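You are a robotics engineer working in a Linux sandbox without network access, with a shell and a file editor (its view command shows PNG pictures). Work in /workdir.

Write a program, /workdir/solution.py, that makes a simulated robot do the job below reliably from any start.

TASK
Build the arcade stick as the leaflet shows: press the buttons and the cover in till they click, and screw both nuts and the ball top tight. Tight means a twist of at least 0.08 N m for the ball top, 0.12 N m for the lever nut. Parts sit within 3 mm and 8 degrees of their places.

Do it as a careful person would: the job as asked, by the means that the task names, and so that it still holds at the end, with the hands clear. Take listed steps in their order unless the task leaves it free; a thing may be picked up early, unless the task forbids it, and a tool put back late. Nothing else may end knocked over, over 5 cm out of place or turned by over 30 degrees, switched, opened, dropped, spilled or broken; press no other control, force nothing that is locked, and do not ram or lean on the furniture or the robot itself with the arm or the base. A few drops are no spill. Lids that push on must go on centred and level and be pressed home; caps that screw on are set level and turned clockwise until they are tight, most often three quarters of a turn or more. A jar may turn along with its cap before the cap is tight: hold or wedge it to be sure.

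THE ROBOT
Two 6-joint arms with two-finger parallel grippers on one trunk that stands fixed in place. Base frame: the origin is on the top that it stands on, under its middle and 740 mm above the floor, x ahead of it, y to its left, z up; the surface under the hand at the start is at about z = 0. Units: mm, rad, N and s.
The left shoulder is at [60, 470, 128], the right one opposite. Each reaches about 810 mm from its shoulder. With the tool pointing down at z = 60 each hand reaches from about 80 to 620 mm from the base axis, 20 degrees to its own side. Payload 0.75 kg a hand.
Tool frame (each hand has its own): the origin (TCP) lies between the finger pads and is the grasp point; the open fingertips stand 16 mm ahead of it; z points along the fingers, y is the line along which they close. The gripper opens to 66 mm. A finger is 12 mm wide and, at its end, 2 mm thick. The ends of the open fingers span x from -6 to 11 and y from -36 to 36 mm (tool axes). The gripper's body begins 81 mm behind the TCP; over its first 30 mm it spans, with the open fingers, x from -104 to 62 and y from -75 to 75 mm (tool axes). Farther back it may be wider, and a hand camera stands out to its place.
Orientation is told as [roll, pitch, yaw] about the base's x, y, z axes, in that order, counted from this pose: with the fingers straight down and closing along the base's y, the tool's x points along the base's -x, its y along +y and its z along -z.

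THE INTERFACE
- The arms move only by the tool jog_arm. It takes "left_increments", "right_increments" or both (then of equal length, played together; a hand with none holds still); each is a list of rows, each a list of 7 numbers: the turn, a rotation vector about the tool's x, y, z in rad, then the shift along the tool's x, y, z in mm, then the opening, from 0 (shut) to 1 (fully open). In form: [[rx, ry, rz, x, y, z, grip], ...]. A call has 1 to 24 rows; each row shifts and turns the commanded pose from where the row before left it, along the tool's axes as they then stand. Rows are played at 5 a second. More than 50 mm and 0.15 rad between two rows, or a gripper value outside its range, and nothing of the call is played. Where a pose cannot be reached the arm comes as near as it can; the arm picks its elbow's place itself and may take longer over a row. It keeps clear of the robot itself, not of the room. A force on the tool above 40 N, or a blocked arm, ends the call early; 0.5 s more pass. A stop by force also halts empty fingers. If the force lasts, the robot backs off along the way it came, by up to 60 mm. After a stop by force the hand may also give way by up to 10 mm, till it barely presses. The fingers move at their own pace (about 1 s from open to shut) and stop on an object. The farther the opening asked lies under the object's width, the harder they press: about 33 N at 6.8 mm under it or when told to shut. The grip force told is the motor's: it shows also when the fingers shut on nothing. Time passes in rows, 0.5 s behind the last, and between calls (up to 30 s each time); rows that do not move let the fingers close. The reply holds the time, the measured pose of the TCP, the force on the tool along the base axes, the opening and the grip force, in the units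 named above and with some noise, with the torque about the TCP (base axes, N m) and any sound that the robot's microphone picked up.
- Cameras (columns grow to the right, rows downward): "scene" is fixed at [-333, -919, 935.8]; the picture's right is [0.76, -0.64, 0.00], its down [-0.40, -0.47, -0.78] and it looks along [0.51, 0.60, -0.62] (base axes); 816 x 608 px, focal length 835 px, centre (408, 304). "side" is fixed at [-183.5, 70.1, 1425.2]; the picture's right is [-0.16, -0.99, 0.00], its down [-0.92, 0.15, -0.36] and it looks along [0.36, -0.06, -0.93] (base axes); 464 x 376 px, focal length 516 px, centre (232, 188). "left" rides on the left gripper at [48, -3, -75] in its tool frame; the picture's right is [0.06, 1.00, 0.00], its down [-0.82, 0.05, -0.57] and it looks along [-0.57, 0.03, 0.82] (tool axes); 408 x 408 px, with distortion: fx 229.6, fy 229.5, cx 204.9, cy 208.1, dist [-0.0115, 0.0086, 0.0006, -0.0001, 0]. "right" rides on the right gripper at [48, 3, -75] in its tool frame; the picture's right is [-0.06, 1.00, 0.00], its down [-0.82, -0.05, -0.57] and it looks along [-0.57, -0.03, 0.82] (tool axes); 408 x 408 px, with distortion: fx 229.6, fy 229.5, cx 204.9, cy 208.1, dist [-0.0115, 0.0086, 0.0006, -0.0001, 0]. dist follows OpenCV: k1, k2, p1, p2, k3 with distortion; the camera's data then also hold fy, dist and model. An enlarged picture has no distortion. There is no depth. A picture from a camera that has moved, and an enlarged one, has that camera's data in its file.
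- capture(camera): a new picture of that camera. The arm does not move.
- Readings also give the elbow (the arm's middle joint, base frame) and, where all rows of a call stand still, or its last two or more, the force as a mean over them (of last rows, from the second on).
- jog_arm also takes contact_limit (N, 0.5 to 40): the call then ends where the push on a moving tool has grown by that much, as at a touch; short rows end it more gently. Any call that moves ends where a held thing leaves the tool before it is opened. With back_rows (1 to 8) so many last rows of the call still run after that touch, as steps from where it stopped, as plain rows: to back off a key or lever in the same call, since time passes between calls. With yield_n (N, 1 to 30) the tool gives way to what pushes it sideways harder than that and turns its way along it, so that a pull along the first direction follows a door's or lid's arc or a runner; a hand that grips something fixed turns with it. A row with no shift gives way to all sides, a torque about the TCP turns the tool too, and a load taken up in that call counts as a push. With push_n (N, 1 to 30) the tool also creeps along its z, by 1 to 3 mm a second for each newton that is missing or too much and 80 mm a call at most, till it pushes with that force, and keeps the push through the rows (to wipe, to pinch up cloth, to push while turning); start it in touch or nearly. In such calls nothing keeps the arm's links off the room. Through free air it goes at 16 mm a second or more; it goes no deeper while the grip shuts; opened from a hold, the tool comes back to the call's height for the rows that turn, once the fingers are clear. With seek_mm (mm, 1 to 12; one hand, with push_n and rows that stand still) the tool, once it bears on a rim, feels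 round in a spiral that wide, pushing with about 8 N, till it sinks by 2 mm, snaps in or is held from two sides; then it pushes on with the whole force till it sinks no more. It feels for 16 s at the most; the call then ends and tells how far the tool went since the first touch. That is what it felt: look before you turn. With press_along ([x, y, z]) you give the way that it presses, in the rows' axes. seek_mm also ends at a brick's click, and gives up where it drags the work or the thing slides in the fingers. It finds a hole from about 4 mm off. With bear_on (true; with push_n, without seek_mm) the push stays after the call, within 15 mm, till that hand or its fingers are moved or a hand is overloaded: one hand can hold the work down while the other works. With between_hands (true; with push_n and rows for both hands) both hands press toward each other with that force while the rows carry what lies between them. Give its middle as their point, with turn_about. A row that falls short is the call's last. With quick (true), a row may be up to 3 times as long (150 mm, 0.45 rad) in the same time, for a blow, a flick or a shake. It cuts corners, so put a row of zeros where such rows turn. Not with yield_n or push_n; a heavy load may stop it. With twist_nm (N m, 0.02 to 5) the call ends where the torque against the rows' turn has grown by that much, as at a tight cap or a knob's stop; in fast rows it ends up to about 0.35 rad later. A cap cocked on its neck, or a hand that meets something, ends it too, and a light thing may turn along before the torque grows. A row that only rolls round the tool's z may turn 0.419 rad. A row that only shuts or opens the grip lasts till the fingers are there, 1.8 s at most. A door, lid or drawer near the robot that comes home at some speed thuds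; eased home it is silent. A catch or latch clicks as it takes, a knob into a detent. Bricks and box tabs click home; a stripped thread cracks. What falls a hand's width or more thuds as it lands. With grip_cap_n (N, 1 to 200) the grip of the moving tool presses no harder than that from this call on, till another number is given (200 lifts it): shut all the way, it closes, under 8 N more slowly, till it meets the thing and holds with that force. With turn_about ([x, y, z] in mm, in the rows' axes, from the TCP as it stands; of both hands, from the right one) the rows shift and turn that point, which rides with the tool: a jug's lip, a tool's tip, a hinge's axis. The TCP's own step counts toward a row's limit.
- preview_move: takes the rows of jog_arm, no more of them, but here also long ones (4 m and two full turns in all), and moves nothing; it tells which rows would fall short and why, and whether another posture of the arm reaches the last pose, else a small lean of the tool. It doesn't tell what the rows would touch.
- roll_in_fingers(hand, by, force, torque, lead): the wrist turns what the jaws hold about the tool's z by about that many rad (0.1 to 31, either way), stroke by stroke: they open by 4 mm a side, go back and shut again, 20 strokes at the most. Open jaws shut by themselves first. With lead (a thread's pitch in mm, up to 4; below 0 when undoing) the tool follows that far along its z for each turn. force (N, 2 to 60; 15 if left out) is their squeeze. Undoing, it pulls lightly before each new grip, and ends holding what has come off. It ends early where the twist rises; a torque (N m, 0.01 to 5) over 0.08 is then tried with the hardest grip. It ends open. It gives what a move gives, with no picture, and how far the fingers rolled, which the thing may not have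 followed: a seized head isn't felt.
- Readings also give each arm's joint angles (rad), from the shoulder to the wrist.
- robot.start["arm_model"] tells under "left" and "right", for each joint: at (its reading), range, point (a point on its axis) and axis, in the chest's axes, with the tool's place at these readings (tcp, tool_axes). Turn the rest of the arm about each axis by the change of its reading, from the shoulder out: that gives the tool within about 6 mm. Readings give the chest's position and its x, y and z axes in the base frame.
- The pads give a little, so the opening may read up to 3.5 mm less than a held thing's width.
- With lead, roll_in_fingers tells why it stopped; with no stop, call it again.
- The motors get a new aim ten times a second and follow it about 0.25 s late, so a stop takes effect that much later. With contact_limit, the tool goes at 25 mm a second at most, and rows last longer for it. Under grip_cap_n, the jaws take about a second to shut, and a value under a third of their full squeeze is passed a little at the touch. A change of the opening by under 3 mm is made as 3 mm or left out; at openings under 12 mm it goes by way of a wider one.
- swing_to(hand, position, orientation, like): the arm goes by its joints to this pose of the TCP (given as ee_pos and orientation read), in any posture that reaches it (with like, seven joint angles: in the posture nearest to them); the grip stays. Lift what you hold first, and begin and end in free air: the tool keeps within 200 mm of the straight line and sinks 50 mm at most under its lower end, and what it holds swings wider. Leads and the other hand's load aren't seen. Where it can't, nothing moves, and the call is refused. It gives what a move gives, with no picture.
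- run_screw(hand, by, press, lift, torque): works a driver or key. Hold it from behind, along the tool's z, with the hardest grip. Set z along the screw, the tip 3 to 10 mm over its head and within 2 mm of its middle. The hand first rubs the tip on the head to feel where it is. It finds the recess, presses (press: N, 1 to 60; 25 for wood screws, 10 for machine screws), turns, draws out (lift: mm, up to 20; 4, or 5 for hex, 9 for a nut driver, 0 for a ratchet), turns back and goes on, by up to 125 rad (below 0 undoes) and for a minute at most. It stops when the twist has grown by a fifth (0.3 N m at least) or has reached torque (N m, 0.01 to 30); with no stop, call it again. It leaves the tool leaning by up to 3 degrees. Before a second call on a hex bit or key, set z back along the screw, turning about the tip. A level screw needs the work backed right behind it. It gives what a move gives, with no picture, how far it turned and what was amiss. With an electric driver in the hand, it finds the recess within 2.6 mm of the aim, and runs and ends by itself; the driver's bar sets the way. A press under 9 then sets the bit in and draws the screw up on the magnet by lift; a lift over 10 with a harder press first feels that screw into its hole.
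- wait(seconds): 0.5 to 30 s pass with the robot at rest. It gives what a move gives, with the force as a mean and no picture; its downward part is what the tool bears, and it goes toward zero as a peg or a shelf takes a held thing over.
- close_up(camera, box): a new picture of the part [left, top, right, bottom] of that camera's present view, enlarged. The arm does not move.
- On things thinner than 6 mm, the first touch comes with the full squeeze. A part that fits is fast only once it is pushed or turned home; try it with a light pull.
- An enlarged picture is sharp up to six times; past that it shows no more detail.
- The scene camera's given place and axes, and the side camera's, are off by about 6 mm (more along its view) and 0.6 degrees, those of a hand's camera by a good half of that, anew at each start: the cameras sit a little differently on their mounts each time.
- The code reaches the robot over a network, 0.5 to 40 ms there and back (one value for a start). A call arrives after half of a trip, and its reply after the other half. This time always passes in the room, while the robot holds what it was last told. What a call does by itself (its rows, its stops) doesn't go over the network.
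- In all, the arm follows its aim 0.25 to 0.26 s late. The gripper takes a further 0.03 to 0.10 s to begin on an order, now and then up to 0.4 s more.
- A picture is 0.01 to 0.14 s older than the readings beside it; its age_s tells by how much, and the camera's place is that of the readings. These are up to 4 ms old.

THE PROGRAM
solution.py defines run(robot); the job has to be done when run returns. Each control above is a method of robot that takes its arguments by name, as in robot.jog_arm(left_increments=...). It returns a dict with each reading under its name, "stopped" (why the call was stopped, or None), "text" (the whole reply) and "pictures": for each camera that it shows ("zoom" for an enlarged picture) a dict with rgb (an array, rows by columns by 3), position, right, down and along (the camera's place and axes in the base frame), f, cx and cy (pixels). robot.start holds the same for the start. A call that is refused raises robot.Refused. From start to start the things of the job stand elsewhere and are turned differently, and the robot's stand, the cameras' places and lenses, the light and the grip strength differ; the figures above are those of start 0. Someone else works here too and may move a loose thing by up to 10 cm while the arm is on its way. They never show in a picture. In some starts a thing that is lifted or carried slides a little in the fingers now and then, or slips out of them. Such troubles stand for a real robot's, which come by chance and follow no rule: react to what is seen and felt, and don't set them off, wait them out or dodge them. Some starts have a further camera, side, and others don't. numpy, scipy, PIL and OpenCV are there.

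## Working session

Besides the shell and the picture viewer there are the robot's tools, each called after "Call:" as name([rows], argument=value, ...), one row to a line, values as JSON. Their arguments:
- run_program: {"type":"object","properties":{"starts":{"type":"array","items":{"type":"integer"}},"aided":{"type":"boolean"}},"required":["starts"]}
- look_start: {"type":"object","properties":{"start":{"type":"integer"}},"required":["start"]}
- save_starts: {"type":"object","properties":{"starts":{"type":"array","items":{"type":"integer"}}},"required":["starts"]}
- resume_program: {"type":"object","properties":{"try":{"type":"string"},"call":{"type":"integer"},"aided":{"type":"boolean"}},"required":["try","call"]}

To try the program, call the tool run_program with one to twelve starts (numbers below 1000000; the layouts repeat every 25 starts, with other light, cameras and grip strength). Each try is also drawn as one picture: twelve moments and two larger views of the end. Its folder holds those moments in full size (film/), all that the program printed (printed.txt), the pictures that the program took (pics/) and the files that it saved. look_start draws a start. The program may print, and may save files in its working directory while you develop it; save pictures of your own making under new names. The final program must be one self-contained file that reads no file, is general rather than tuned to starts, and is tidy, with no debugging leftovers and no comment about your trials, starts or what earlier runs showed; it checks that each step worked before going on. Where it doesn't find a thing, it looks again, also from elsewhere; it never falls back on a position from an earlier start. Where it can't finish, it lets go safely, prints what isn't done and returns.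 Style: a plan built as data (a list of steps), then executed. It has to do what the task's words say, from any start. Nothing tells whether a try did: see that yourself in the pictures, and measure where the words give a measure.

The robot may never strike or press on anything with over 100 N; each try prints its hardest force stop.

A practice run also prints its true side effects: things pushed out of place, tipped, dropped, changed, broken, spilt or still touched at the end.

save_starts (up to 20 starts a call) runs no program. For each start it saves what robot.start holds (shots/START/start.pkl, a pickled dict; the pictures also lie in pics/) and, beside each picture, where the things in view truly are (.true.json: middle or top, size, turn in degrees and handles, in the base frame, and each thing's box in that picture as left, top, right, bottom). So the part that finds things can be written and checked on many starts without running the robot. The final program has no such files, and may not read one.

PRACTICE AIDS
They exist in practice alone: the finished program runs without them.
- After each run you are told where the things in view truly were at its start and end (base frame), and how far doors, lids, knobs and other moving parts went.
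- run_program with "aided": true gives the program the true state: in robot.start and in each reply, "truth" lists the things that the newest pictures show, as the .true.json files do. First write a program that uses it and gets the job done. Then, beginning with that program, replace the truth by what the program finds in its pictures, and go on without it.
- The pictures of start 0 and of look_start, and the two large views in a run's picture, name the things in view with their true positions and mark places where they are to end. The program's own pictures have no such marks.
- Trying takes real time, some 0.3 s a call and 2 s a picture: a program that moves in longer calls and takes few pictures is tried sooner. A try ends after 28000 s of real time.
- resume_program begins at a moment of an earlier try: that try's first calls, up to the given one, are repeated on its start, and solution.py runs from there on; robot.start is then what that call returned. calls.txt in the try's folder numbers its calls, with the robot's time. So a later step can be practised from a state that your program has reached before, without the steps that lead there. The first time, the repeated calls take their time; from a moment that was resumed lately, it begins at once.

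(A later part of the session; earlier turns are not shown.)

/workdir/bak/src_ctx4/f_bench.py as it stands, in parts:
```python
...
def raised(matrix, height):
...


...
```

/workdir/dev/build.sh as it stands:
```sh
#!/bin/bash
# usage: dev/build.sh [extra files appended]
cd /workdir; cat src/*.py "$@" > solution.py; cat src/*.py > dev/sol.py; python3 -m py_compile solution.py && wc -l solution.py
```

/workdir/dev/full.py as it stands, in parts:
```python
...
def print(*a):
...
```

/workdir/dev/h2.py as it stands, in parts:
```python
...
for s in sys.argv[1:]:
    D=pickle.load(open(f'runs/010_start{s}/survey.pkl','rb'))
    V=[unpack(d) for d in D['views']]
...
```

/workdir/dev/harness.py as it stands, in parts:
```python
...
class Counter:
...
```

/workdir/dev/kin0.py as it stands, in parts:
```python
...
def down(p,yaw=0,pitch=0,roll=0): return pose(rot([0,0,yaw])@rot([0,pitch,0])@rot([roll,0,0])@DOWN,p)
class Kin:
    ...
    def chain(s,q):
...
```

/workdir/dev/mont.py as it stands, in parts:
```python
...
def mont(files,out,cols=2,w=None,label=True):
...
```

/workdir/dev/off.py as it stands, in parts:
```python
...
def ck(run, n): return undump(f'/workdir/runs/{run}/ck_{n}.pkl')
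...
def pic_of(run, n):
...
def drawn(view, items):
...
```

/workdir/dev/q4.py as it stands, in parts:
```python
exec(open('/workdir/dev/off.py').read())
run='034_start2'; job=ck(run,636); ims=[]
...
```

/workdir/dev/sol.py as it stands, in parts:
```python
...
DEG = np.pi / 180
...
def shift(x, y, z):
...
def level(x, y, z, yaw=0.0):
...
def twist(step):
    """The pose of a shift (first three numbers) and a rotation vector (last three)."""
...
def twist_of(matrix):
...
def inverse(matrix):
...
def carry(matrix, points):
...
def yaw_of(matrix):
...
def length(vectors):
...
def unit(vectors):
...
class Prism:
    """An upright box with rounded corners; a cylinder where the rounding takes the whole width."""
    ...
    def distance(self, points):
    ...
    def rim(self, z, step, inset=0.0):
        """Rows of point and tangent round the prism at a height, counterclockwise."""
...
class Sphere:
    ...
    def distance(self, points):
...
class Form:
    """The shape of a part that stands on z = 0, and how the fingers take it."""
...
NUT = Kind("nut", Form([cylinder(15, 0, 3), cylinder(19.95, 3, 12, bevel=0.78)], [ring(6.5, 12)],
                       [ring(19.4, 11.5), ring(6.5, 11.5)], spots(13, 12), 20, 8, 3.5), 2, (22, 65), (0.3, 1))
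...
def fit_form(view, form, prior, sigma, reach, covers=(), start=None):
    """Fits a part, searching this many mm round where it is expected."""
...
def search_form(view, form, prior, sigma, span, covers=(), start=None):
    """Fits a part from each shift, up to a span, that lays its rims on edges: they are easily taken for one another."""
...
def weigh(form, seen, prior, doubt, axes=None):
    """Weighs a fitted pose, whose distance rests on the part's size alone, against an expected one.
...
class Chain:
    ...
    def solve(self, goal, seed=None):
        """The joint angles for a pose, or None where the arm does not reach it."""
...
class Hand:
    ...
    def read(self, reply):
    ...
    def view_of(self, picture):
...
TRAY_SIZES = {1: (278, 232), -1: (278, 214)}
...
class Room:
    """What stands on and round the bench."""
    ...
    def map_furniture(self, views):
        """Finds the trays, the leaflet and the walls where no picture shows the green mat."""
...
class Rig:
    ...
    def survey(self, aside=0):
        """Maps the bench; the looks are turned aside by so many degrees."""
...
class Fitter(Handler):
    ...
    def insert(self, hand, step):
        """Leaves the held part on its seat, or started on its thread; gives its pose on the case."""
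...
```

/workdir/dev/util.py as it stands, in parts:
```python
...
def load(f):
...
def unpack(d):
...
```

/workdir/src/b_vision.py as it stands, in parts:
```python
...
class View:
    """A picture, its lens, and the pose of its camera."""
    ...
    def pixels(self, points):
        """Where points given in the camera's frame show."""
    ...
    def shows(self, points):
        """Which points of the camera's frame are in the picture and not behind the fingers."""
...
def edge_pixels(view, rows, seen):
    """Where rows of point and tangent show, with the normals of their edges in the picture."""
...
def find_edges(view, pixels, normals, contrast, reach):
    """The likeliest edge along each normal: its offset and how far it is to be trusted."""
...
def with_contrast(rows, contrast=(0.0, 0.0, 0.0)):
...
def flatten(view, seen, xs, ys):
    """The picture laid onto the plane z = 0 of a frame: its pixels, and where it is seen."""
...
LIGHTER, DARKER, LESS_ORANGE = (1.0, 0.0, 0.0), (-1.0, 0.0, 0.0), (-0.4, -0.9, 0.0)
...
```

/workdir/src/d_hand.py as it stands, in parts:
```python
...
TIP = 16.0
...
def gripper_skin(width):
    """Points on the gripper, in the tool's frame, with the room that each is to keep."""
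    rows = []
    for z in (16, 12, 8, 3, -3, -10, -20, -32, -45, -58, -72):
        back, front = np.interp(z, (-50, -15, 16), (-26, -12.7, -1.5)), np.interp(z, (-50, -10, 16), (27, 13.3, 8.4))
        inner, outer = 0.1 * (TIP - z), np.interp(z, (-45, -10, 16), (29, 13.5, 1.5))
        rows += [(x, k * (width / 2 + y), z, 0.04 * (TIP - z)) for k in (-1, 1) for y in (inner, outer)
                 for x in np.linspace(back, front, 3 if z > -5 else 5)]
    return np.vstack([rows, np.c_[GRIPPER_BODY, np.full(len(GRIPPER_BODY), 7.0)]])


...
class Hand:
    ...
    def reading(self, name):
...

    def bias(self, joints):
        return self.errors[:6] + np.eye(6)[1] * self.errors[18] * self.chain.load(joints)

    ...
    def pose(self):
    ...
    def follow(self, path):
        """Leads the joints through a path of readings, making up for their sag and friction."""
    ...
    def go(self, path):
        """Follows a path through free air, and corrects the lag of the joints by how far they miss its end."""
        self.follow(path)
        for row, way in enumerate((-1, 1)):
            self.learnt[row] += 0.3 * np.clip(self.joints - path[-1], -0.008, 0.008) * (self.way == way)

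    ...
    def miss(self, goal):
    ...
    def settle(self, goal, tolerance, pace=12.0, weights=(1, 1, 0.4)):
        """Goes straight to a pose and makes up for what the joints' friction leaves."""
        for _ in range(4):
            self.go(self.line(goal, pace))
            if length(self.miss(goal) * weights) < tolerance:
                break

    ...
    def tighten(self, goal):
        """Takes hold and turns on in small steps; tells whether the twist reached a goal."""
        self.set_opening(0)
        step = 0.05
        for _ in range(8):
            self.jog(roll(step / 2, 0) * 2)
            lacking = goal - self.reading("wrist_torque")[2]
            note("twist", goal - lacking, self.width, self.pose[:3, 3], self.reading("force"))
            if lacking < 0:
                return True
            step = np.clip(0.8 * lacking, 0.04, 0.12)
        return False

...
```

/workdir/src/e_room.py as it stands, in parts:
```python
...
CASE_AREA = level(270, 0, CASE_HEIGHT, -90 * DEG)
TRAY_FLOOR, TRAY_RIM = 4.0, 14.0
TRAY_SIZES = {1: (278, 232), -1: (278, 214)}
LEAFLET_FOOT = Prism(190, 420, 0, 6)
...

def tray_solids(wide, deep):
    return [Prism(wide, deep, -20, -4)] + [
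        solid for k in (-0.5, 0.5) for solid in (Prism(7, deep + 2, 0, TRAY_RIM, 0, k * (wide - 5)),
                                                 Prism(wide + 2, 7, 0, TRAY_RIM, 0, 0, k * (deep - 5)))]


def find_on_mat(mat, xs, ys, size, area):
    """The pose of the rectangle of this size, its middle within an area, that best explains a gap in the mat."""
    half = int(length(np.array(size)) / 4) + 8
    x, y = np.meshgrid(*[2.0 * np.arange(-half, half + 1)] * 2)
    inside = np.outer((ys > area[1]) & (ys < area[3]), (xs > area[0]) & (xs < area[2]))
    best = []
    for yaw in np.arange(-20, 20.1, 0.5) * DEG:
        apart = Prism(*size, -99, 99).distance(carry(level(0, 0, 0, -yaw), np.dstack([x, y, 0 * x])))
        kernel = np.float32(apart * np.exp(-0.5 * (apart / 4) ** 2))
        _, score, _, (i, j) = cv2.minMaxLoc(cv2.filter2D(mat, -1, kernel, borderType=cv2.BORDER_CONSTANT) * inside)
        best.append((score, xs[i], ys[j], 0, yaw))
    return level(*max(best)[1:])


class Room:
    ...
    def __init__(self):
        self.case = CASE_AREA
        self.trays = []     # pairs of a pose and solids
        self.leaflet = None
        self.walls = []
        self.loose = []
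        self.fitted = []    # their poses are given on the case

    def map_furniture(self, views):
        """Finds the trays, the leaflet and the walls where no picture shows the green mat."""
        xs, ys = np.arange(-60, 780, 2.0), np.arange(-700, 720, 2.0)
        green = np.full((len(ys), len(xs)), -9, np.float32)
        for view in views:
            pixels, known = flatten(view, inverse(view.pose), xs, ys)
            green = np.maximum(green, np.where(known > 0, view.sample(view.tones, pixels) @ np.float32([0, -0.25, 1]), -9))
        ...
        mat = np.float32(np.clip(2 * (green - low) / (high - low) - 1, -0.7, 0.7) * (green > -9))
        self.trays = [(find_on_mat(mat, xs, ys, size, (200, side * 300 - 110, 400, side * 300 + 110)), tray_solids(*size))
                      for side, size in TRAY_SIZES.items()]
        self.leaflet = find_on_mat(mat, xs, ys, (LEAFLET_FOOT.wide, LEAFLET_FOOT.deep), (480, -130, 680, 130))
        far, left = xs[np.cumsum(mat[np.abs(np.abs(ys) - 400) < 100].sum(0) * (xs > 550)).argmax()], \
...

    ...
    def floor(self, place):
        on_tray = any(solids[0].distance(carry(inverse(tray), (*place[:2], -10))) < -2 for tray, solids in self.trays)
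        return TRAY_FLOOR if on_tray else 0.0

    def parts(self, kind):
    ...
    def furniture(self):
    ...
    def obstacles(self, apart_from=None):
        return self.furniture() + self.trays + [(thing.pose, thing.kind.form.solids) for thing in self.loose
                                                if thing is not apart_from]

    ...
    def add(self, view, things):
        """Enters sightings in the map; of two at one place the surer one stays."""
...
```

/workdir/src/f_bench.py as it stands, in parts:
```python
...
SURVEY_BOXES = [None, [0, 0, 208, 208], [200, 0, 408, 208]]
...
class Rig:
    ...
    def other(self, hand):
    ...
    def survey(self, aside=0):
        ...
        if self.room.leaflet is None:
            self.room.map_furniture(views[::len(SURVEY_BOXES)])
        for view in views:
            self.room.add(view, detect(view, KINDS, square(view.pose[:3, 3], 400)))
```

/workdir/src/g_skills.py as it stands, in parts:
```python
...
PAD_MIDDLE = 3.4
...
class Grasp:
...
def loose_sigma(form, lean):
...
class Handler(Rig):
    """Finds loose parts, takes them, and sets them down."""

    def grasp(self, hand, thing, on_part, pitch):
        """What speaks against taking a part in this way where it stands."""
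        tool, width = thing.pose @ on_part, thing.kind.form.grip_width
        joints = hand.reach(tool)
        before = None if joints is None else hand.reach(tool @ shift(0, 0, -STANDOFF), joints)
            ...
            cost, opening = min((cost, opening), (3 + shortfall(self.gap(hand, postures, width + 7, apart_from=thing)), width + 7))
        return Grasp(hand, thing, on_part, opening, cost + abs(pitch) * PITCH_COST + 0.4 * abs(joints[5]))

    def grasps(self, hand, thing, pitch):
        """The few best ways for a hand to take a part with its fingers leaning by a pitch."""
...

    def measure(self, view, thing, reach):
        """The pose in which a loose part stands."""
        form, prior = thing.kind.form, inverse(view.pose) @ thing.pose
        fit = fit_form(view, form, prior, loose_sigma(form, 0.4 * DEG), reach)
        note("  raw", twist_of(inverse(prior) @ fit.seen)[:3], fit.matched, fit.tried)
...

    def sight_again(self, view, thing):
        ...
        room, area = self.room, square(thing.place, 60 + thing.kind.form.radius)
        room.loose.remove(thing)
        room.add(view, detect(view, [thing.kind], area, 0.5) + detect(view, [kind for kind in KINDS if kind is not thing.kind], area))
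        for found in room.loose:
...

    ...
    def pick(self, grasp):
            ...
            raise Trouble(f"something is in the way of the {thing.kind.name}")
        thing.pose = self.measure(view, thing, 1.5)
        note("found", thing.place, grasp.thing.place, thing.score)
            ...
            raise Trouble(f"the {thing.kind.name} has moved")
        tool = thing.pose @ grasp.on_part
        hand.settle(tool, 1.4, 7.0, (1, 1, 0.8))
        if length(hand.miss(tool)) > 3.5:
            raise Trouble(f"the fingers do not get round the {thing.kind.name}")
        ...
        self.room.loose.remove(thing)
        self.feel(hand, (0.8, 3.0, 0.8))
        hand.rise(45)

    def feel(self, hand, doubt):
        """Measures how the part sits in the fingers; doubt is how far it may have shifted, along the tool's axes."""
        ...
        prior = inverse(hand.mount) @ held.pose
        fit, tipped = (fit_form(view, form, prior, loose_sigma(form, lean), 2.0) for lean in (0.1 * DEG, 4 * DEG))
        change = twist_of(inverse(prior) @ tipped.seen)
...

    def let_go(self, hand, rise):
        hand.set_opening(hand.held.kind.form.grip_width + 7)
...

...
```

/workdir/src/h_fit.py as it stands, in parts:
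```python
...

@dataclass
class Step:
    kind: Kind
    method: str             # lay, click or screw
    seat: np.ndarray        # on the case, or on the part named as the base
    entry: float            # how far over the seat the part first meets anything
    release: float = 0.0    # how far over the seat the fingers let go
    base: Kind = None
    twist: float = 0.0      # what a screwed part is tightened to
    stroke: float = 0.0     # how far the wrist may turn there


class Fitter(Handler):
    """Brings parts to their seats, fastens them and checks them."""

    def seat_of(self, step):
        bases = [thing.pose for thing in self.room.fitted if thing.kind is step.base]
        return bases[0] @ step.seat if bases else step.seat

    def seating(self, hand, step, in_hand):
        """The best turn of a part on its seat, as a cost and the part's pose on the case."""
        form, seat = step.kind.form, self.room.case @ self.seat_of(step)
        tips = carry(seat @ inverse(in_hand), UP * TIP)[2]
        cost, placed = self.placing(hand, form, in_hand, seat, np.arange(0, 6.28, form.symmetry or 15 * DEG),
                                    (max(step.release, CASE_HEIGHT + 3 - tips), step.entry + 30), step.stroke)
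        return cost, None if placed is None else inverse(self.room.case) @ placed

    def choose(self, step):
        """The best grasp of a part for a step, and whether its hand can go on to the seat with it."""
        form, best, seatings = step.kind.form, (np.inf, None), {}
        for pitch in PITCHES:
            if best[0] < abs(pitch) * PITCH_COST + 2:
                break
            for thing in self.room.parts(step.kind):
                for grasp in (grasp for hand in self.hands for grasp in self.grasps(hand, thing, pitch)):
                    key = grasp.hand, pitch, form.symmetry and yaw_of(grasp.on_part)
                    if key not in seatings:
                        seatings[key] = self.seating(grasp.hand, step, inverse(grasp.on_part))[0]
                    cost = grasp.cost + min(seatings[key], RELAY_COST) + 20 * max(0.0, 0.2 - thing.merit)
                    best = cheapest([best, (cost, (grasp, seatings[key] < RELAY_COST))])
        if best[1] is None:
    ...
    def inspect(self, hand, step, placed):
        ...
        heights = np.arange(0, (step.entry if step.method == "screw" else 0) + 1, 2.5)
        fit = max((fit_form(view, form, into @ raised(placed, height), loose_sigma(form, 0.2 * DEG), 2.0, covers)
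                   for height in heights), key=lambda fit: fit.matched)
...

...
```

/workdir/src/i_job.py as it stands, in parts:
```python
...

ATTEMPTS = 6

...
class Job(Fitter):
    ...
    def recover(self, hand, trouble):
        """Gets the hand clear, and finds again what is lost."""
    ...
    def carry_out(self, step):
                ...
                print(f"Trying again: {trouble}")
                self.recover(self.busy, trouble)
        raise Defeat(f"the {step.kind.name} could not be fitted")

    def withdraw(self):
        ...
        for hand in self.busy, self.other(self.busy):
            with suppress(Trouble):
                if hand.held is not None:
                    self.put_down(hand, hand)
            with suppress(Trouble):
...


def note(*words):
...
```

View /workdir/v/m.jpg

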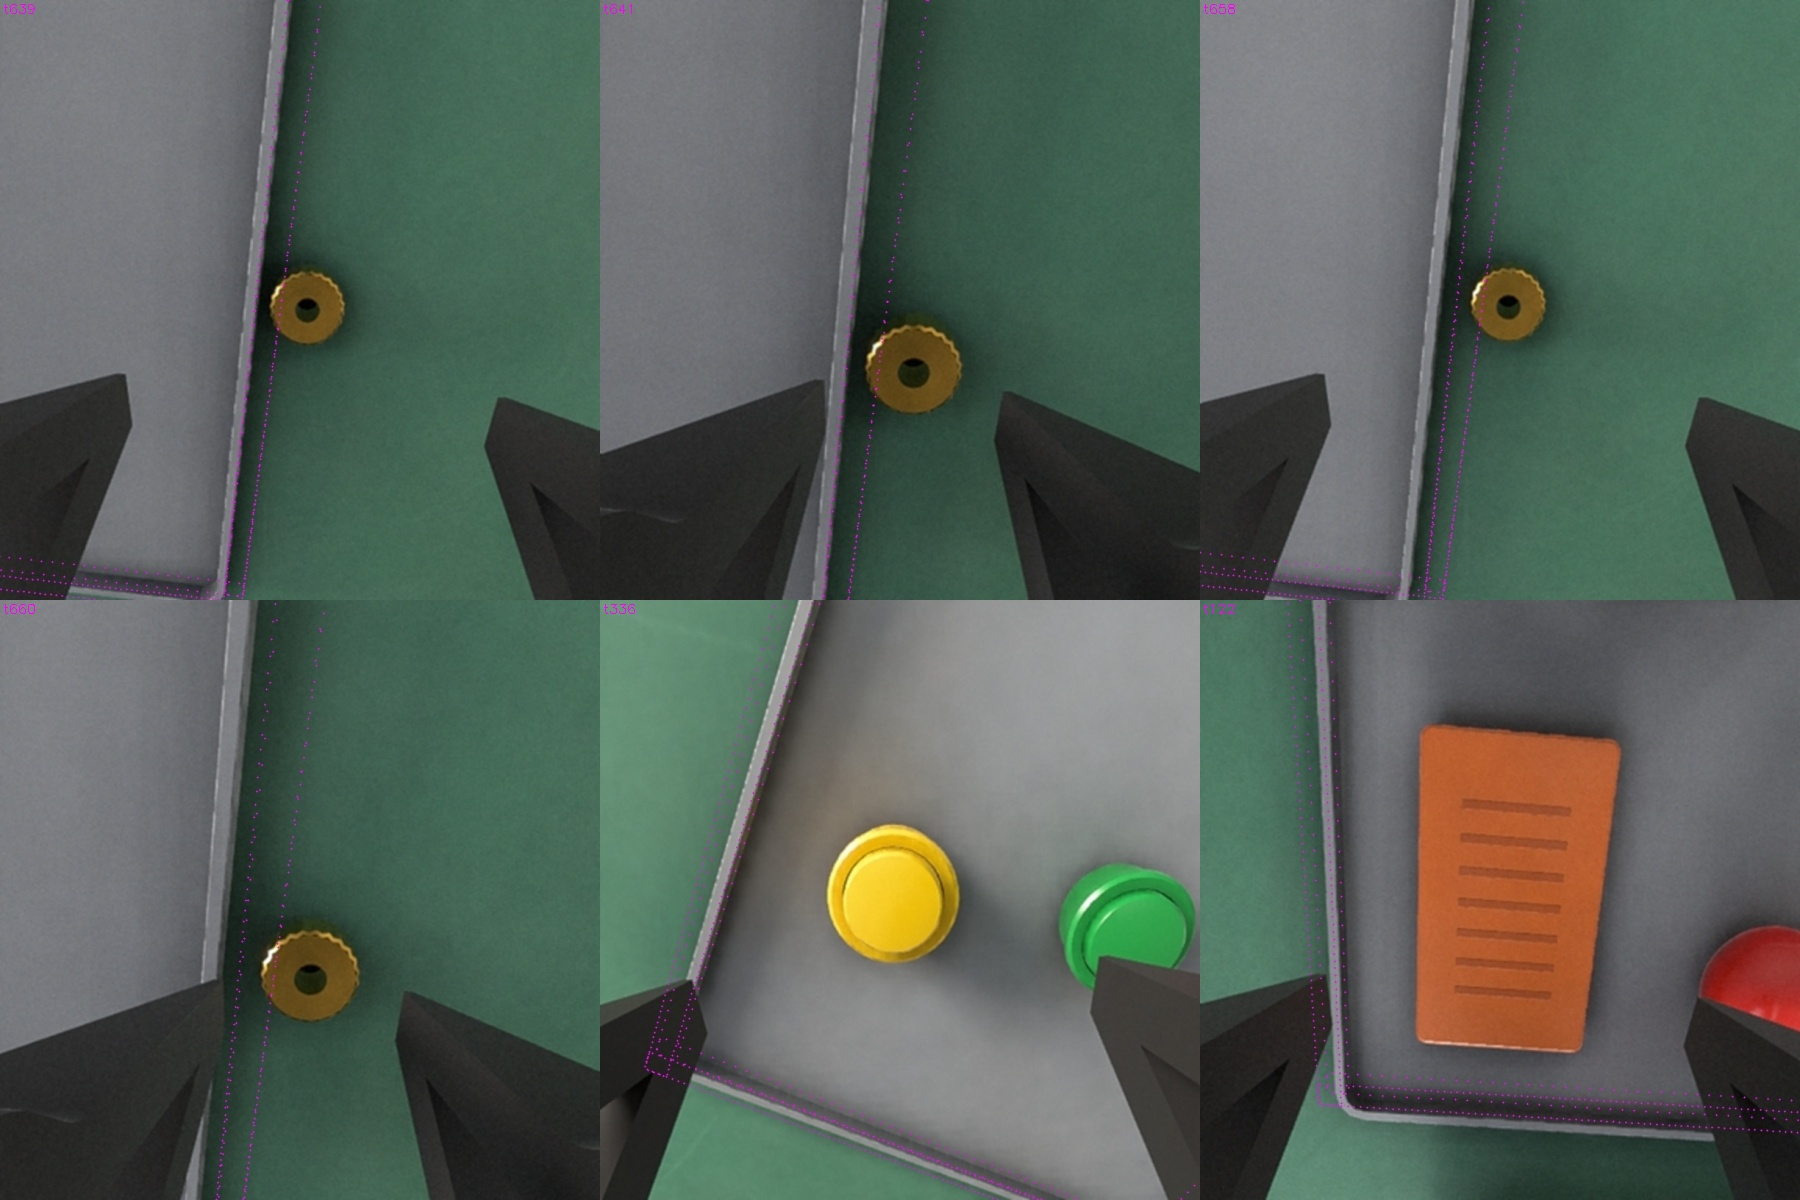

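```bash
cd /workdir; cat dev/h2.py; cat > dev/q5.py <<'E'
exec(open('/workdir/dev/off.py').read())
from util import unpack
def edges_for(w,d,h,t,r,eye):
    f=Form([Prism(w,d,0,h,r)],[Prism(w-2*t,d-2*t,h,h,max(r-t,.5))],[Prism(w,d,h,h,r)],None,0,0,0)
    return f
for s in (0,1,2,5,7,10,13,17):
    D=pickle.load(open(f'runs/010_start{s}/survey.pkl','rb'))
    views=[unpack(d) for d in (D['views'] if isinstance(D,dict) else D)]
    room=Room(); room.map_furniture(views[::3])
    for (place,_),size in zip(room.trays,TRAY_SIZES.values()):
        x=np.array([0,0,0,size[0]-8,size[1]-8,14,3.])
        def model(x):
            o=Prism(x[3],x[4],0,0,6).rim(x[5],1); i=Prism(x[3]-2*x[6],x[4]-2*x[6],0,0,3).rim(x[5],1)
        def pts(x):
            u=np.linspace(-.45,.45,30); R=[]
            for ins,z in ((0,x[5]),(x[6],x[5])):
                for k in (-1,1):
                    R.append(np.c_[u*x[3],0*u+k*(x[4]/2-ins),0*u+z,0*u-k,0*u,0*u]); R.append(np.c_[0*u+k*(x[3]/2-ins),u*x[4],0*u+z,0*u,0*u+k,0*u])
            R=np.vstack(R); 
            return with_contrast(R[:120],(-1,0,0)),with_contrast(R[120:],(1,0,0))
        for reach in (5,4,3,2,1.5,1.2):
            obs=[]
            for v in views:
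                seen=inverse(v.pose)@place@level(x[0],x[1],0,x[2]*DEG); rows=np.vstack(pts(x))
                ok=v.shows(carry(seen,rows[:,:3]))&(length(carry(seen,rows[:,:3]))<500)
                if ok.sum()<6: continue
                px,nr=edge_pixels(v,rows[ok],seen); rows[:,6:]*=-1
                off,tr=find_edges(v,px,nr,rows[ok][:,6:]*SIGN if (SIGN:=-1) else 0,reach*v.focal[0]/350)
                obs.append((v,ok,px+off[:,None]*nr,nr,tr))
            def res(y):
                rows=np.vstack(pts(y)); P=place@level(y[0],y[1],0,y[2]*DEG)
                return np.concatenate([((v.pixels(carry(inverse(v.pose)@P,rows[ok,:3]))-g)*nr).sum(1)*tr*350/v.focal[0] for v,ok,g,nr,tr in obs])
            r=least_squares(res,x,loss='cauchy',f_scale=reach/2); x=r.x
        print(s,np.round(x,1),np.round(np.median(abs(r.fun)),2))
E
python3 dev/q5.py
```

```text
from util import *
from sol import *
import time,collections
ims=[]
np.set_printoptions(precision=1,suppress=True,linewidth=190)
for s in sys.argv[1:]:
    D=pickle.load(open(f'runs/010_start{s}/survey.pkl','rb'))
    V=[unpack(d) for d in D['views']]
    r=Room(); r.case=D['case']; t=time.time(); r.map_furniture(V[::3]); t1=time.time()
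    for v in V:
        c=v.pose[:2,3]
        r.add(v,detect(v,KINDS,np.r_[np.maximum(c-400,BENCH_AREA[:2]),np.minimum(c+400,BENCH_AREA[2:])]))
    n=collections.Counter(t.kind.name for t in r.loose)
    print(s,round(t1-t,1),round(time.time()-t1),{k.name:n[k.name] for k in KINDS if n[k.name]!=k.count},[(t.kind.name,t.place[:2],round(t.score,2),round(t.sharpness,1)) for t in r.loose if t.merit<.12 or n[t.kind.name]!=t.kind.count],r.walls[0].x-200,r.walls[1].y-200)
    pickle.dump(r,open(f'runs/010_start{s}/room.pkl','wb'))
    xs,ys=np.arange(-60,720,1.5),np.arange(-640,660,1.5)
    best=np.full((len(ys),len(xs)),1e9); im=np.zeros((len(ys),len(xs),3),np.uint8)
    x,y=np.meshgrid(xs,ys)
    for v in V[::3]:
        px,k=flatten(v,inverse(v.pose)@shift(0,0,12),xs,ys);  d=np.sqrt((x-v.pose[0,3])**2+(y-v.pose[1,3])**2+v.pose[2,3]**2)**2/v.focal[0]+1e9*(1-k)
        m=d<best; im[m]=v.sample(v.rgb,px)[m]; best[m]=d[m]
    for P,so in r.obstacles():
        for o in so:
            if isinstance(o,Prism) and o.wide<500 and o.deep<500:
                for p in carry(P,o.rim(0,5)[:,:3]):
                    i,j=int((p[0]+60)/1.5+.5),int((p[1]+640)/1.5+.5)
                    if 0<=i<len(xs) and 0<=j<len(ys): im[j,i]=(255,0,255)
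    ims.append(im.transpose(1,0,2)[::-1,::-1,::-1].copy())
mont(ims[:4],'v/b.png',2)
0 [  0.6  -2.2  -0.5 273.5 232.7  11.7   3.5] 0.22
0 [  0.8   0.4   0.4 273.  211.4  12.    3.2] 0.25
1 [  1.3  -1.5   0.1 272.3 232.6  12.5   3.1] 0.32
1 [  1.7  -0.5   0.5 272.6 210.9  11.6   3.2] 0.24
2 [  1.8  -1.6  -0.3 272.6 226.   12.8   3.5] 0.15
2 [  1.9   0.9  -0.  272.8 211.2  12.2   3.5] 0.18
5 [  1.1  -1.8   0.1 272.8 232.7  12.6   3.5] 0.24
5 [  1.3  -0.9   0.1 272.2 210.4  12.5   3.3] 0.18
7 [  1.2  -0.9  -0.  273.2 232.5  12.7   3.2] 0.25
7 [  1.7   1.    0.5 272.2 210.7  12.9   3.3] 0.18
10 [  2.   -1.4  -0.7 273.  231.8  12.1   3.3] 0.29
10 [  0.9   0.5   0.1 272.6 210.9  12.    3.1] 0.18
13 [  0.6  -1.2  -0.3 273.9 233.8  11.1   3.7] 0.34
13 [  0.6  -0.1   0.6 272.8 211.7  11.8   3.5] 0.22
17 [  1.   -1.4  -0.1 272.8 232.5  12.1   3.2] 0.21
17 [  0.6  -0.4   0.5 272.9 210.8  11.8   3.4] 0.24
```

```bash
cd /workdir; python3 - <<'E'
import json,glob,collections
c=collections.Counter()
for f in glob.glob('shots/*/pics/*.true.json'):
    for t in json.load(open(f))['things']:
        c[t['name']]+=1
print(c)
E
python3 - <<'E'
import sys; sys.path.insert(0,'/workdir/dev')
from util import *
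ims=[cv2.imread(f'/workdir/shots/{s}/pics/000_scene.png')[130:600,100:720] for s in (3,4,6,8,9,11,12,14,15,16,18,19)]
mont(ims,'/workdir/v/m.jpg',3)
E
```

```text
Counter({'large push button': 1280, 'small push button': 480, 'arcade stick case': 160, 'lever unit': 160, 'shaft sleeve': 160, 'dust disc': 160, 'encoder board': 160})
```

View /workdir/v/m.jpg

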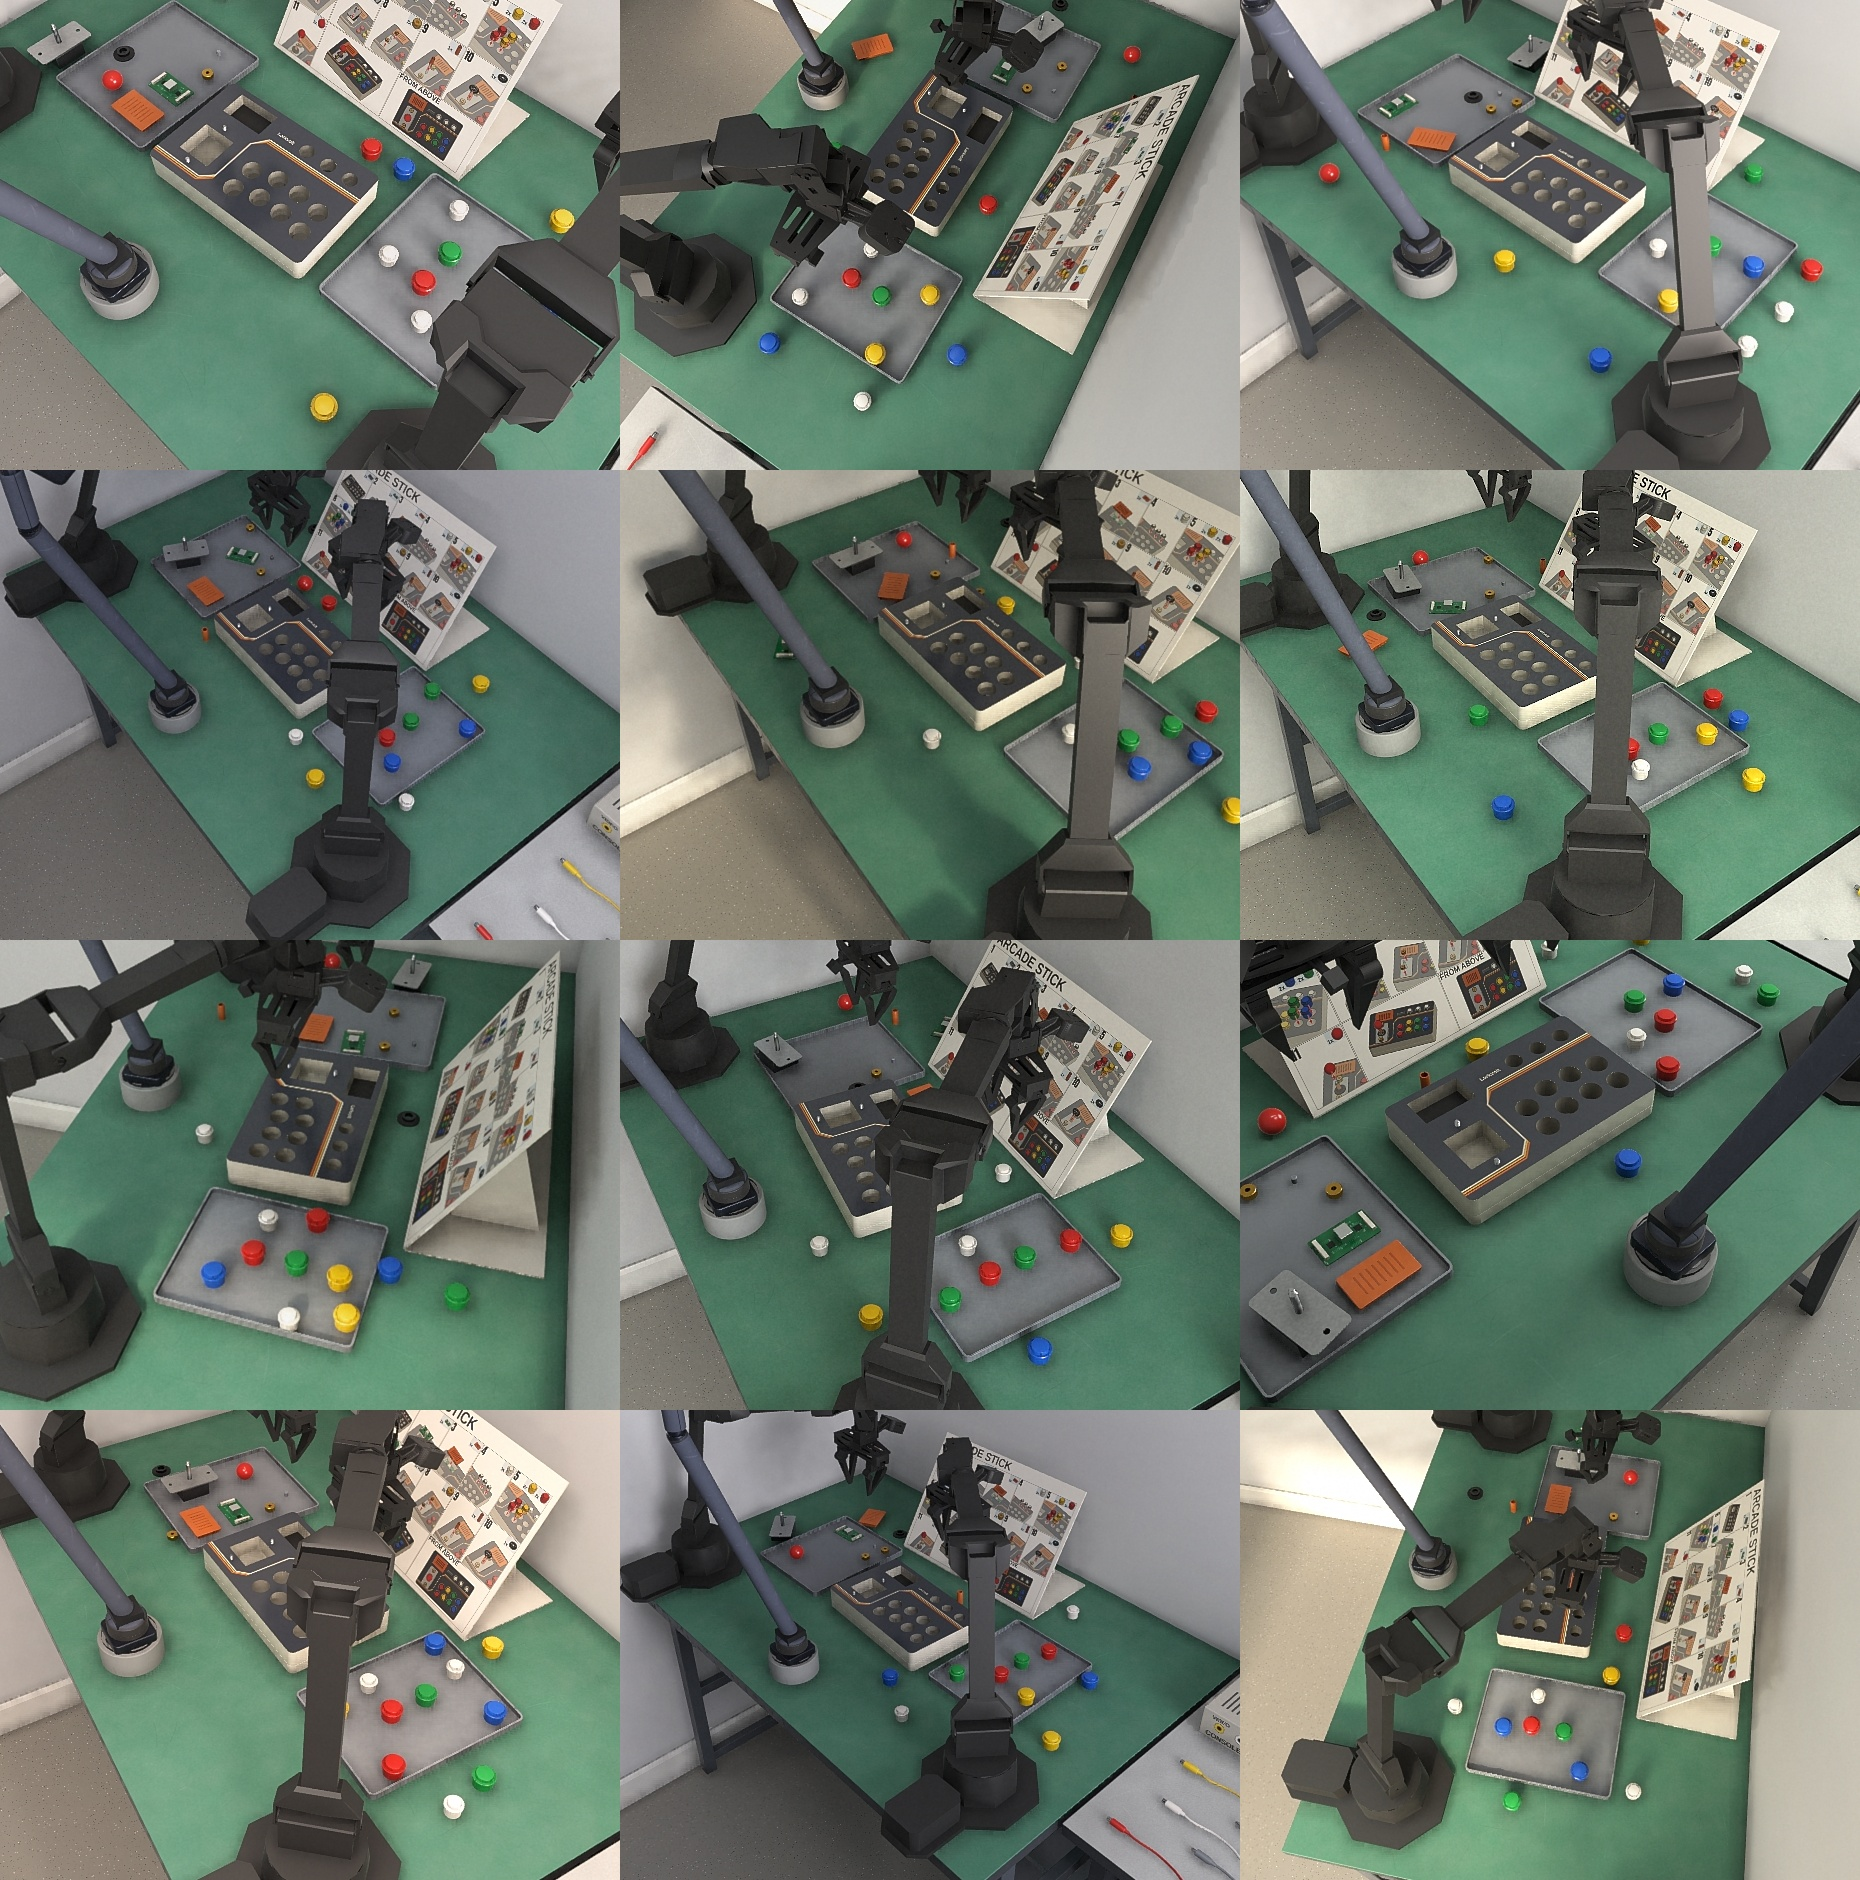

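```bash
cd /workdir; python3 - <<'E'
def sub(p,a,b,n=1):
    s=open(p).read(); assert s.count(a)>=1,(p,a); open(p,'w').write(s.replace(a,b))
p='src/e_room.py'; s=open(p).read()
a=s.index('def tray_solids'); b=s.index('def find_on_mat')
s=s[:a]+'''@dataclass
class Tray:
    pose: np.ndarray
    size: np.ndarray

    @cached_property
    def solids(self):
        (wide, deep), thick, high = self.size + 1, RIM_WIDTH + 1, RIM_HEIGHT + 0.5
        return [Prism(wide, deep, -20, -4)] + [
            solid for k in (-0.5, 0.5) for solid in (Prism(thick, deep, 0, high, 0, k * (wide - thick)),
                                                     Prism(wide, thick, 0, high, 0, 0, k * (deep - thick)))]

    def changed(self, x, y, spin, *growth):
        return Tray(self.pose @ level(x, y, 0, spin / self.size[0]), self.size + growth)

    def rim(self):
        """Rows of point, tangent and contrast along both edges of the rim's bright top."""
        rows, signs = [], np.array([(1, 1), (-1, 1), (-1, -1), (1, -1), (1, 1)])
        for inset, contrast in ((0, DARKER), (RIM_WIDTH, LIGHTER)):
            corners = carry(self.pose, np.c_[signs * (self.size / 2 - inset), np.full(5, RIM_HEIGHT)])
            rows += [with_contrast(np.c_[np.linspace(a, b, 50)[2:-2], np.tile(unit(b - a), (46, 1))], contrast)
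                     for a, b in zip(corners, corners[1:])]
        return np.vstack(rows)

    def fitted(self, views, doubt):
        """The tray, moved and sized within a doubt so that its rim lies where the pictures show it."""
        def misses(values):
            points = self.changed(*values).rim()[:, :3]
            return np.concatenate([values / doubt] + [
                ((view.pixels(carry(inverse(view.pose), points[shown])) - goals) * pull).sum(1) for view, shown, goals, pull in found])

        values = np.zeros(5)
        for reach in (7, 4, 2.5, 1.5):
            rows, found = self.changed(*values).rim(), []
            for view in views:
                into, scale = inverse(view.pose), 0.85 * view.focal[0] / view.pose[2, 3]
                shown = view.shows(carry(into, rows[:, :3])) & (length(carry(into, rows[:, :3])) < 500)
                if shown.sum() > 10:
                    pixels, normals = edge_pixels(view, rows[shown], into)
                    offsets, trust = find_edges(view, pixels, normals, rows[shown, 6:], reach * scale)
                    found.append((view, shown, pixels + offsets[:, None] * normals, normals * trust[:, None] * 2 / scale / reach))
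            values = least_squares(misses, values, loss="cauchy", xtol=1e-3, ftol=1e-3).x
        return self.changed(*values)


'''+s[b:]
s=s.replace('''TRAY_FLOOR, TRAY_RIM = 4.0, 14.0
TRAY_SIZES = {1: (278, 232), -1: (278, 214)}''','''TRAY_FLOOR, RIM_HEIGHT, RIM_WIDTH = 4.0, 12.3, 3.2
TRAY_SIZES = {1: np.array([273.0, 230.0]), -1: np.array([273.0, 211.0])}''')
s=s.replace("        self.trays = []     # pairs of a pose and solids\n","        self.trays = []\n")
s=s.replace('''        for view in views:
            pixels, known = flatten(view, inverse(view.pose), xs, ys)''','''        for view in (view for view in views if view.dist.any()):
            pixels, known = flatten(view, inverse(view.pose), xs, ys)''')
s=s.replace('''        self.trays = [(find_on_mat(mat, xs, ys, size, (200, side * 300 - 110, 400, side * 300 + 110)), tray_solids(*size))
                      for side, size in TRAY_SIZES.items()]
''','''        for side, size in TRAY_SIZES.items():
            rough = find_on_mat(mat, xs, ys, size + 4, (200, side * 300 - 110, 400, side * 300 + 110))
            self.trays.append(Tray(rough, size).fitted(views, np.full(5, 8.0)))
''')
s=s.replace("any(solids[0].distance(carry(inverse(tray), (*place[:2], -10))) < -2 for tray, solids in self.trays)",
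 "any(tray.solids[0].distance(carry(inverse(tray.pose), (*place[:2], -10))) < -2 for tray in self.trays)")
s=s.replace('''        return self.furniture() + self.trays + [(thing.pose, thing.kind.form.solids) for thing in self.loose
                                                if thing is not apart_from]''','''        return (self.furniture() + [(tray.pose, tray.solids) for tray in self.trays]
                + [(thing.pose, thing.kind.form.solids) for thing in self.loose if thing is not apart_from])''')
open(p,'w').write(s)
sub('src/f_bench.py',"self.room.map_furniture(views[::len(SURVEY_BOXES)])","self.room.map_furniture(views)")
sub('src/d_hand.py',"np.linspace(back, front, 3 if z > -5 else 5)","np.linspace(back, front, 5)")
sub('src/d_hand.py','''        self.follow(path)
        for row, way in enumerate((-1, 1)):
''','''        self.follow(path)
        for row, way in enumerate(() if self.bears() else (-1, 1)):
''')
sub('src/d_hand.py','''    def bias(self, joints):''','''    def bears(self):
        """Whether the tool bears down on something."""
        return self.reading("force")[2] > 10

    def bias(self, joints):''')
sub('src/d_hand.py',"if length(self.miss(goal) * weights) < tolerance:","if length(self.miss(goal) * weights) < tolerance or self.bears():")
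sub('src/d_hand.py','''        step = 0.05
        for _ in range(8):''','''        step = 0.04
        for _ in range(14):''')
sub('src/d_hand.py',"step = np.clip(0.8 * lacking, 0.04, 0.12)","step = np.clip(0.5 * lacking, 0.03, 0.1)")
g='src/g_skills.py'
sub(g,'''    def measure(self, view, thing, reach):''','''    def measure(self, view, thing):''')
sub(g,"fit = fit_form(view, form, prior, loose_sigma(form, 0.4 * DEG), reach)","fit = search_form(view, form, prior, loose_sigma(form, 0.4 * DEG), 3)")
sub(g,"self.measure(view, thing, 1.5)","self.measure(view, thing)")
sub(g,'''        room.loose.remove(thing)
        room.add(''','''        room.trays = [tray.fitted([view], np.array([4, 4, 4, 1, 1])) for tray in room.trays]
        room.loose.remove(thing)
        room.add(''')
sub(g,'''        return Grasp(hand, thing, on_part, opening, cost + abs(pitch)''','''        cost += 8 * sum(length((tool - other)[:3, 3]) < 12 and abs(tool[:3, 1] @ other[:3, 1]) > 0.9 for other in self.failed)
        return Grasp(hand, thing, on_part, opening, cost + abs(pitch)''')
sub(g,'''    """Finds loose parts, takes them, and sets them down."""
''','''    """Finds loose parts, takes them, and sets them down."""

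    def __init__(self, robot):
        super().__init__(robot)
        self.failed = []    # poses of the tool in which it got no hold
''')
sub(g,'''        tool = thing.pose @ grasp.on_part
        hand.settle(''','''        tool = thing.pose @ grasp.on_part
        self.failed.append(tool)
        hand.settle(''')
sub(g,'''        self.feel(hand, (0.8, 3.0, 0.8))
''','''        self.feel(hand, (0.8, 3.0, 0.8))
        self.failed.pop()
''')
s=open(g).read()
a=s.index("        fit, tipped = (fit_form("); b=s.index("    def let_go")
s=s[:a]+'''        fit = search_form(view, form, prior, loose_sigma(form, 0.1 * DEG), 5)
        pads = inverse(hand.mount) @ shift(PAD_MIDDLE, 0, TIP - form.grip_depth)
        swung = [pads @ twist((0, 0, 0, 0, angle * DEG, 0)) @ inverse(pads) @ prior for angle in (0, 8, -8, 17, -17)]
        tipped = max((search_form(view, form, start, loose_sigma(form, 4 * DEG), 5) for start in swung), key=lambda fit: fit.share)
        change = twist_of(inverse(prior) @ tipped.seen)
        note("  tipped ", change[:3], change[3:] / DEG, tipped.matched, tipped.tried)
        if tipped.share > 1.15 * fit.share:
            fit = tipped
        change = twist_of(inverse(held.pose) @ hand.mount @ fit.seen)
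        note("  in hand", held.pose[:3, :3] @ change[:3], change[3:] / DEG, fit.matched, fit.tried, "w", hand.width)
        slid = abs(np.cross(unit(prior[:3, 3]), fit.seen[:3, 3])[0])
        held.pose = hand.mount @ weigh(form, fit.seen, prior, np.add(doubt, (slid, 0, 1.5 * slid)), inverse(hand.mount))
        note("held", held.place)

'''+s[b:]
open(g,'w').write(s)
sub('src/h_fit.py',"fit = max((fit_form(view, form, into @ raised(placed, height), loose_sigma(form, 0.2 * DEG), 2.0, covers)","fit = max((search_form(view, form, into @ raised(placed, height), loose_sigma(form, 0.2 * DEG), 2, covers)")
sub('src/i_job.py','''                self.recover(self.busy, trouble)
''','''                with suppress(Trouble):
                    self.recover(self.busy, trouble)
''')
sub('src/i_job.py',"ATTEMPTS = 6","ATTEMPTS = 8")
E
sed -i 's/r.map_furniture(V\[::3\])/r.map_furniture(V)/' dev/h2.py; sed -i 's/,r.walls\[0\].x-200,r.walls\[1\].y-200)/,r.walls[0].x-200,r.walls[1].y-200,[t.size for t in r.trays])/' dev/h2.py; dev/build.sh; cd /workdir; (python3 dev/h2.py 0 1 2 5 > v/a.txt & python3 dev/h2.py 7 10 13 17 > v/b.txt; wait); cat v/a.txt v/b.txt
```

```text
1897 solution.py
0 4.3 25 {} [('white button', array([ 210.8, -311.8]), 0.64, np.float64(1.5))] 694.0 586.0 [array([272.9, 232.3]), array([272.8, 211.2])]
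1 3.6 24 {} [('encoder board', array([297.5, 240.5]), 0.82, np.float64(0.7))] 690.0 582.0 [array([272.5, 232.7]), array([272.3, 210.6])]
2 3.7 24 {} [('nut', array([322.7, 472.7]), 0.87, np.float64(0.6))] 690.0 638.0 [array([272.7, 233.9]), array([272.5, 210.9])]
5 3.7 24 {} [('encoder board', array([293.5, 223.9]), 0.82, np.float64(0.6))] 700.0 578.0 [array([272.6, 232.5]), array([272.3, 210.5])]
7 3.8 25 {} [('encoder board', array([306.5, 237.3]), 0.86, np.float64(0.6))] 700.0 578.0 [array([273.4, 232.5]), array([272.4, 210.8])]
10 3.6 23 {'red button': 3, 'ball top': 0} [('red button', array([ 34. , 260.4]), 0.75, np.float64(0.6)), ('encoder board', array([315.8, 540.8]), 0.81, np.float64(0.5)), ('red button', array([ 281.8, -255.5]), 0.93, np.float64(1.3)), ('red button', array([ 402.2, -323.6]), 0.83, np.float64(1.5))] 692.0 636.0 [array([272.8, 231.6]), array([272.6, 210.9])]
13 3.7 25 {} [('encoder board', array([287.7, 223. ]), 0.81, np.float64(0.6))] 690.0 580.0 [array([272.7, 233.1]), array([272.2, 211.2])]
17 3.8 23 {} [('green button', array([ 334.8, -385.6]), 0.81, np.float64(0.7))] 690.0 578.0 [array([272.6, 232.4]), array([272.5, 210.4])]
```

```bash
cd /workdir; python3 - <<'E'
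def sub(p,a,b,n=1):
    s=open(p).read(); assert s.count(a)>=1,(p,a); open(p,'w').write(s.replace(a,b))
p='src/e_room.py'
sub(p,'''    def changed(self, x, y, spin, *growth):
        return Tray(self.pose @ level(x, y, 0, spin / self.size[0]), self.size + growth)''','''    def moved(self, x, y, spin):
        return Tray(self.pose @ level(x, y, 0, spin / self.size[0]), self.size)''')
sub(p,"self.changed(","self.moved(")
sub(p,'''    def fitted(self, views, doubt):
        """The tray, moved and sized within a doubt so that its rim lies where the pictures show it."""''','''    def fitted(self, views):
        """The tray, moved so that its rim lies where the pictures show it."""''')
sub(p,"[values / doubt]","[values / 5]"); sub(p,"values = np.zeros(5)","values = np.zeros(3)")
sub(p,".fitted(views, np.full(5, 8.0))",".fitted(views)")
sub(p,"{1: np.array([273.0, 230.0]), -1: np.array([273.0, 211.0])}","{1: np.array([272.6, 232.5]), -1: np.array([272.6, 210.8])}")
sub('src/g_skills.py',"tray.fitted([view], np.array([4, 4, 4, 1, 1]))","tray.fitted([view])")
E
dev/build.sh; cat > dev/q4.py <<'E'
exec(open('/workdir/dev/off.py').read())
run='034_start2'; job=ck(run,636); job.failed=[]
def vw(n,side):
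    h=job.hands[side]; p=pic_of(run,n); h.joints=h.chain.solve(View(p).told@inverse(h.told_mount)); h.width=66; return h.view_of(p)
calls=[l.split('] ',1)[1] for l in open(f'runs/{run}/trace.txt')][:83]
V=[vw(int(c.split()[0]),'right' in c) for c in calls if c.split()[1] in('capture','close_up')][-30:]
print([t[0][:3,3] for t in job.room.trays]); job.room.trays=[]; job.room.map_furniture(V); print([(t.pose[:3,3],yaw_of(t.pose)/DEG) for t in job.room.trays])
for n,side in ((122,0),(336,1),(639,0),(641,0),(658,0),(660,0)):
    v=vw(n,side); items=[]
    job.room.trays=[t.fitted([v]) for t in job.room.trays]; print(n,[(t.pose[:3,3],yaw_of(t.pose)/DEG) for t in job.room.trays])
    for t in job.room.trays:
        seen=inverse(v.pose); rows=t.rim()
        items.append((rows[carry(seen,rows[:,:3])[:,2]>30],seen))
    cv2.imwrite(f'v/t{n}.jpg',drawn(v,items))
    if n in(122,639): print([(round(yaw_of(g.on_part)/DEG),g.cost,g.opening) for g in job.grasps(job.hands[0],job.room.parts(NUT)[0],0)])
E
python3 dev/q4.py; cd v; python3 ../dev/mont.py m.jpg 3 500 t639.jpg t641.jpg t658.jpg t660.jpg t336.jpg t122.jpg
```

```text
1897 solution.py
[array([292., 350.,   0.]), array([ 310., -260.,    0.])]
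[(array([292.74, 343.94,   0.  ]), np.float64(-5.200648663087506)), (array([ 311.65, -258.98,    0.  ]), np.float64(0.48333521738110374))]
122 [(array([292.78, 343.35,   0.  ]), np.float64(-5.213618518311529)), (array([ 311.65, -258.98,    0.  ]), np.float64(0.48333521738110374))]
[(90, np.float64(2.6156727677024945), 32), (-90, np.float64(4.314201350572752), 32)]
336 [(array([292.78, 343.35,   0.  ]), np.float64(-5.213618518311529)), (array([ 312.63, -258.74,    0.  ]), np.float64(0.6068160505769677))]
639 [(array([294.33, 344.22,   0.  ]), np.float64(-5.239133949944355)), (array([ 312.63, -258.74,    0.  ]), np.float64(0.6068160505769677))]
[(90, np.float64(3.9515928827981055), 32), (-90, np.float64(5.99639243149468), 32)]
641 [(array([294.34, 344.26,   0.  ]), np.float64(-5.249915004408975)), (array([ 312.63, -258.74,    0.  ]), np.float64(0.6068160505769677))]
658 [(array([288.6 , 339.83,   0.  ]), np.float64(-5.827612304512054)), (array([ 312.63, -258.74,    0.  ]), np.float64(0.6068160505769677))]
660 [(array([288.66, 340.42,   0.  ]), np.float64(-5.748082832338445)), (array([ 312.63, -258.74,    0.  ]), np.float64(0.6068160505769677))]
```

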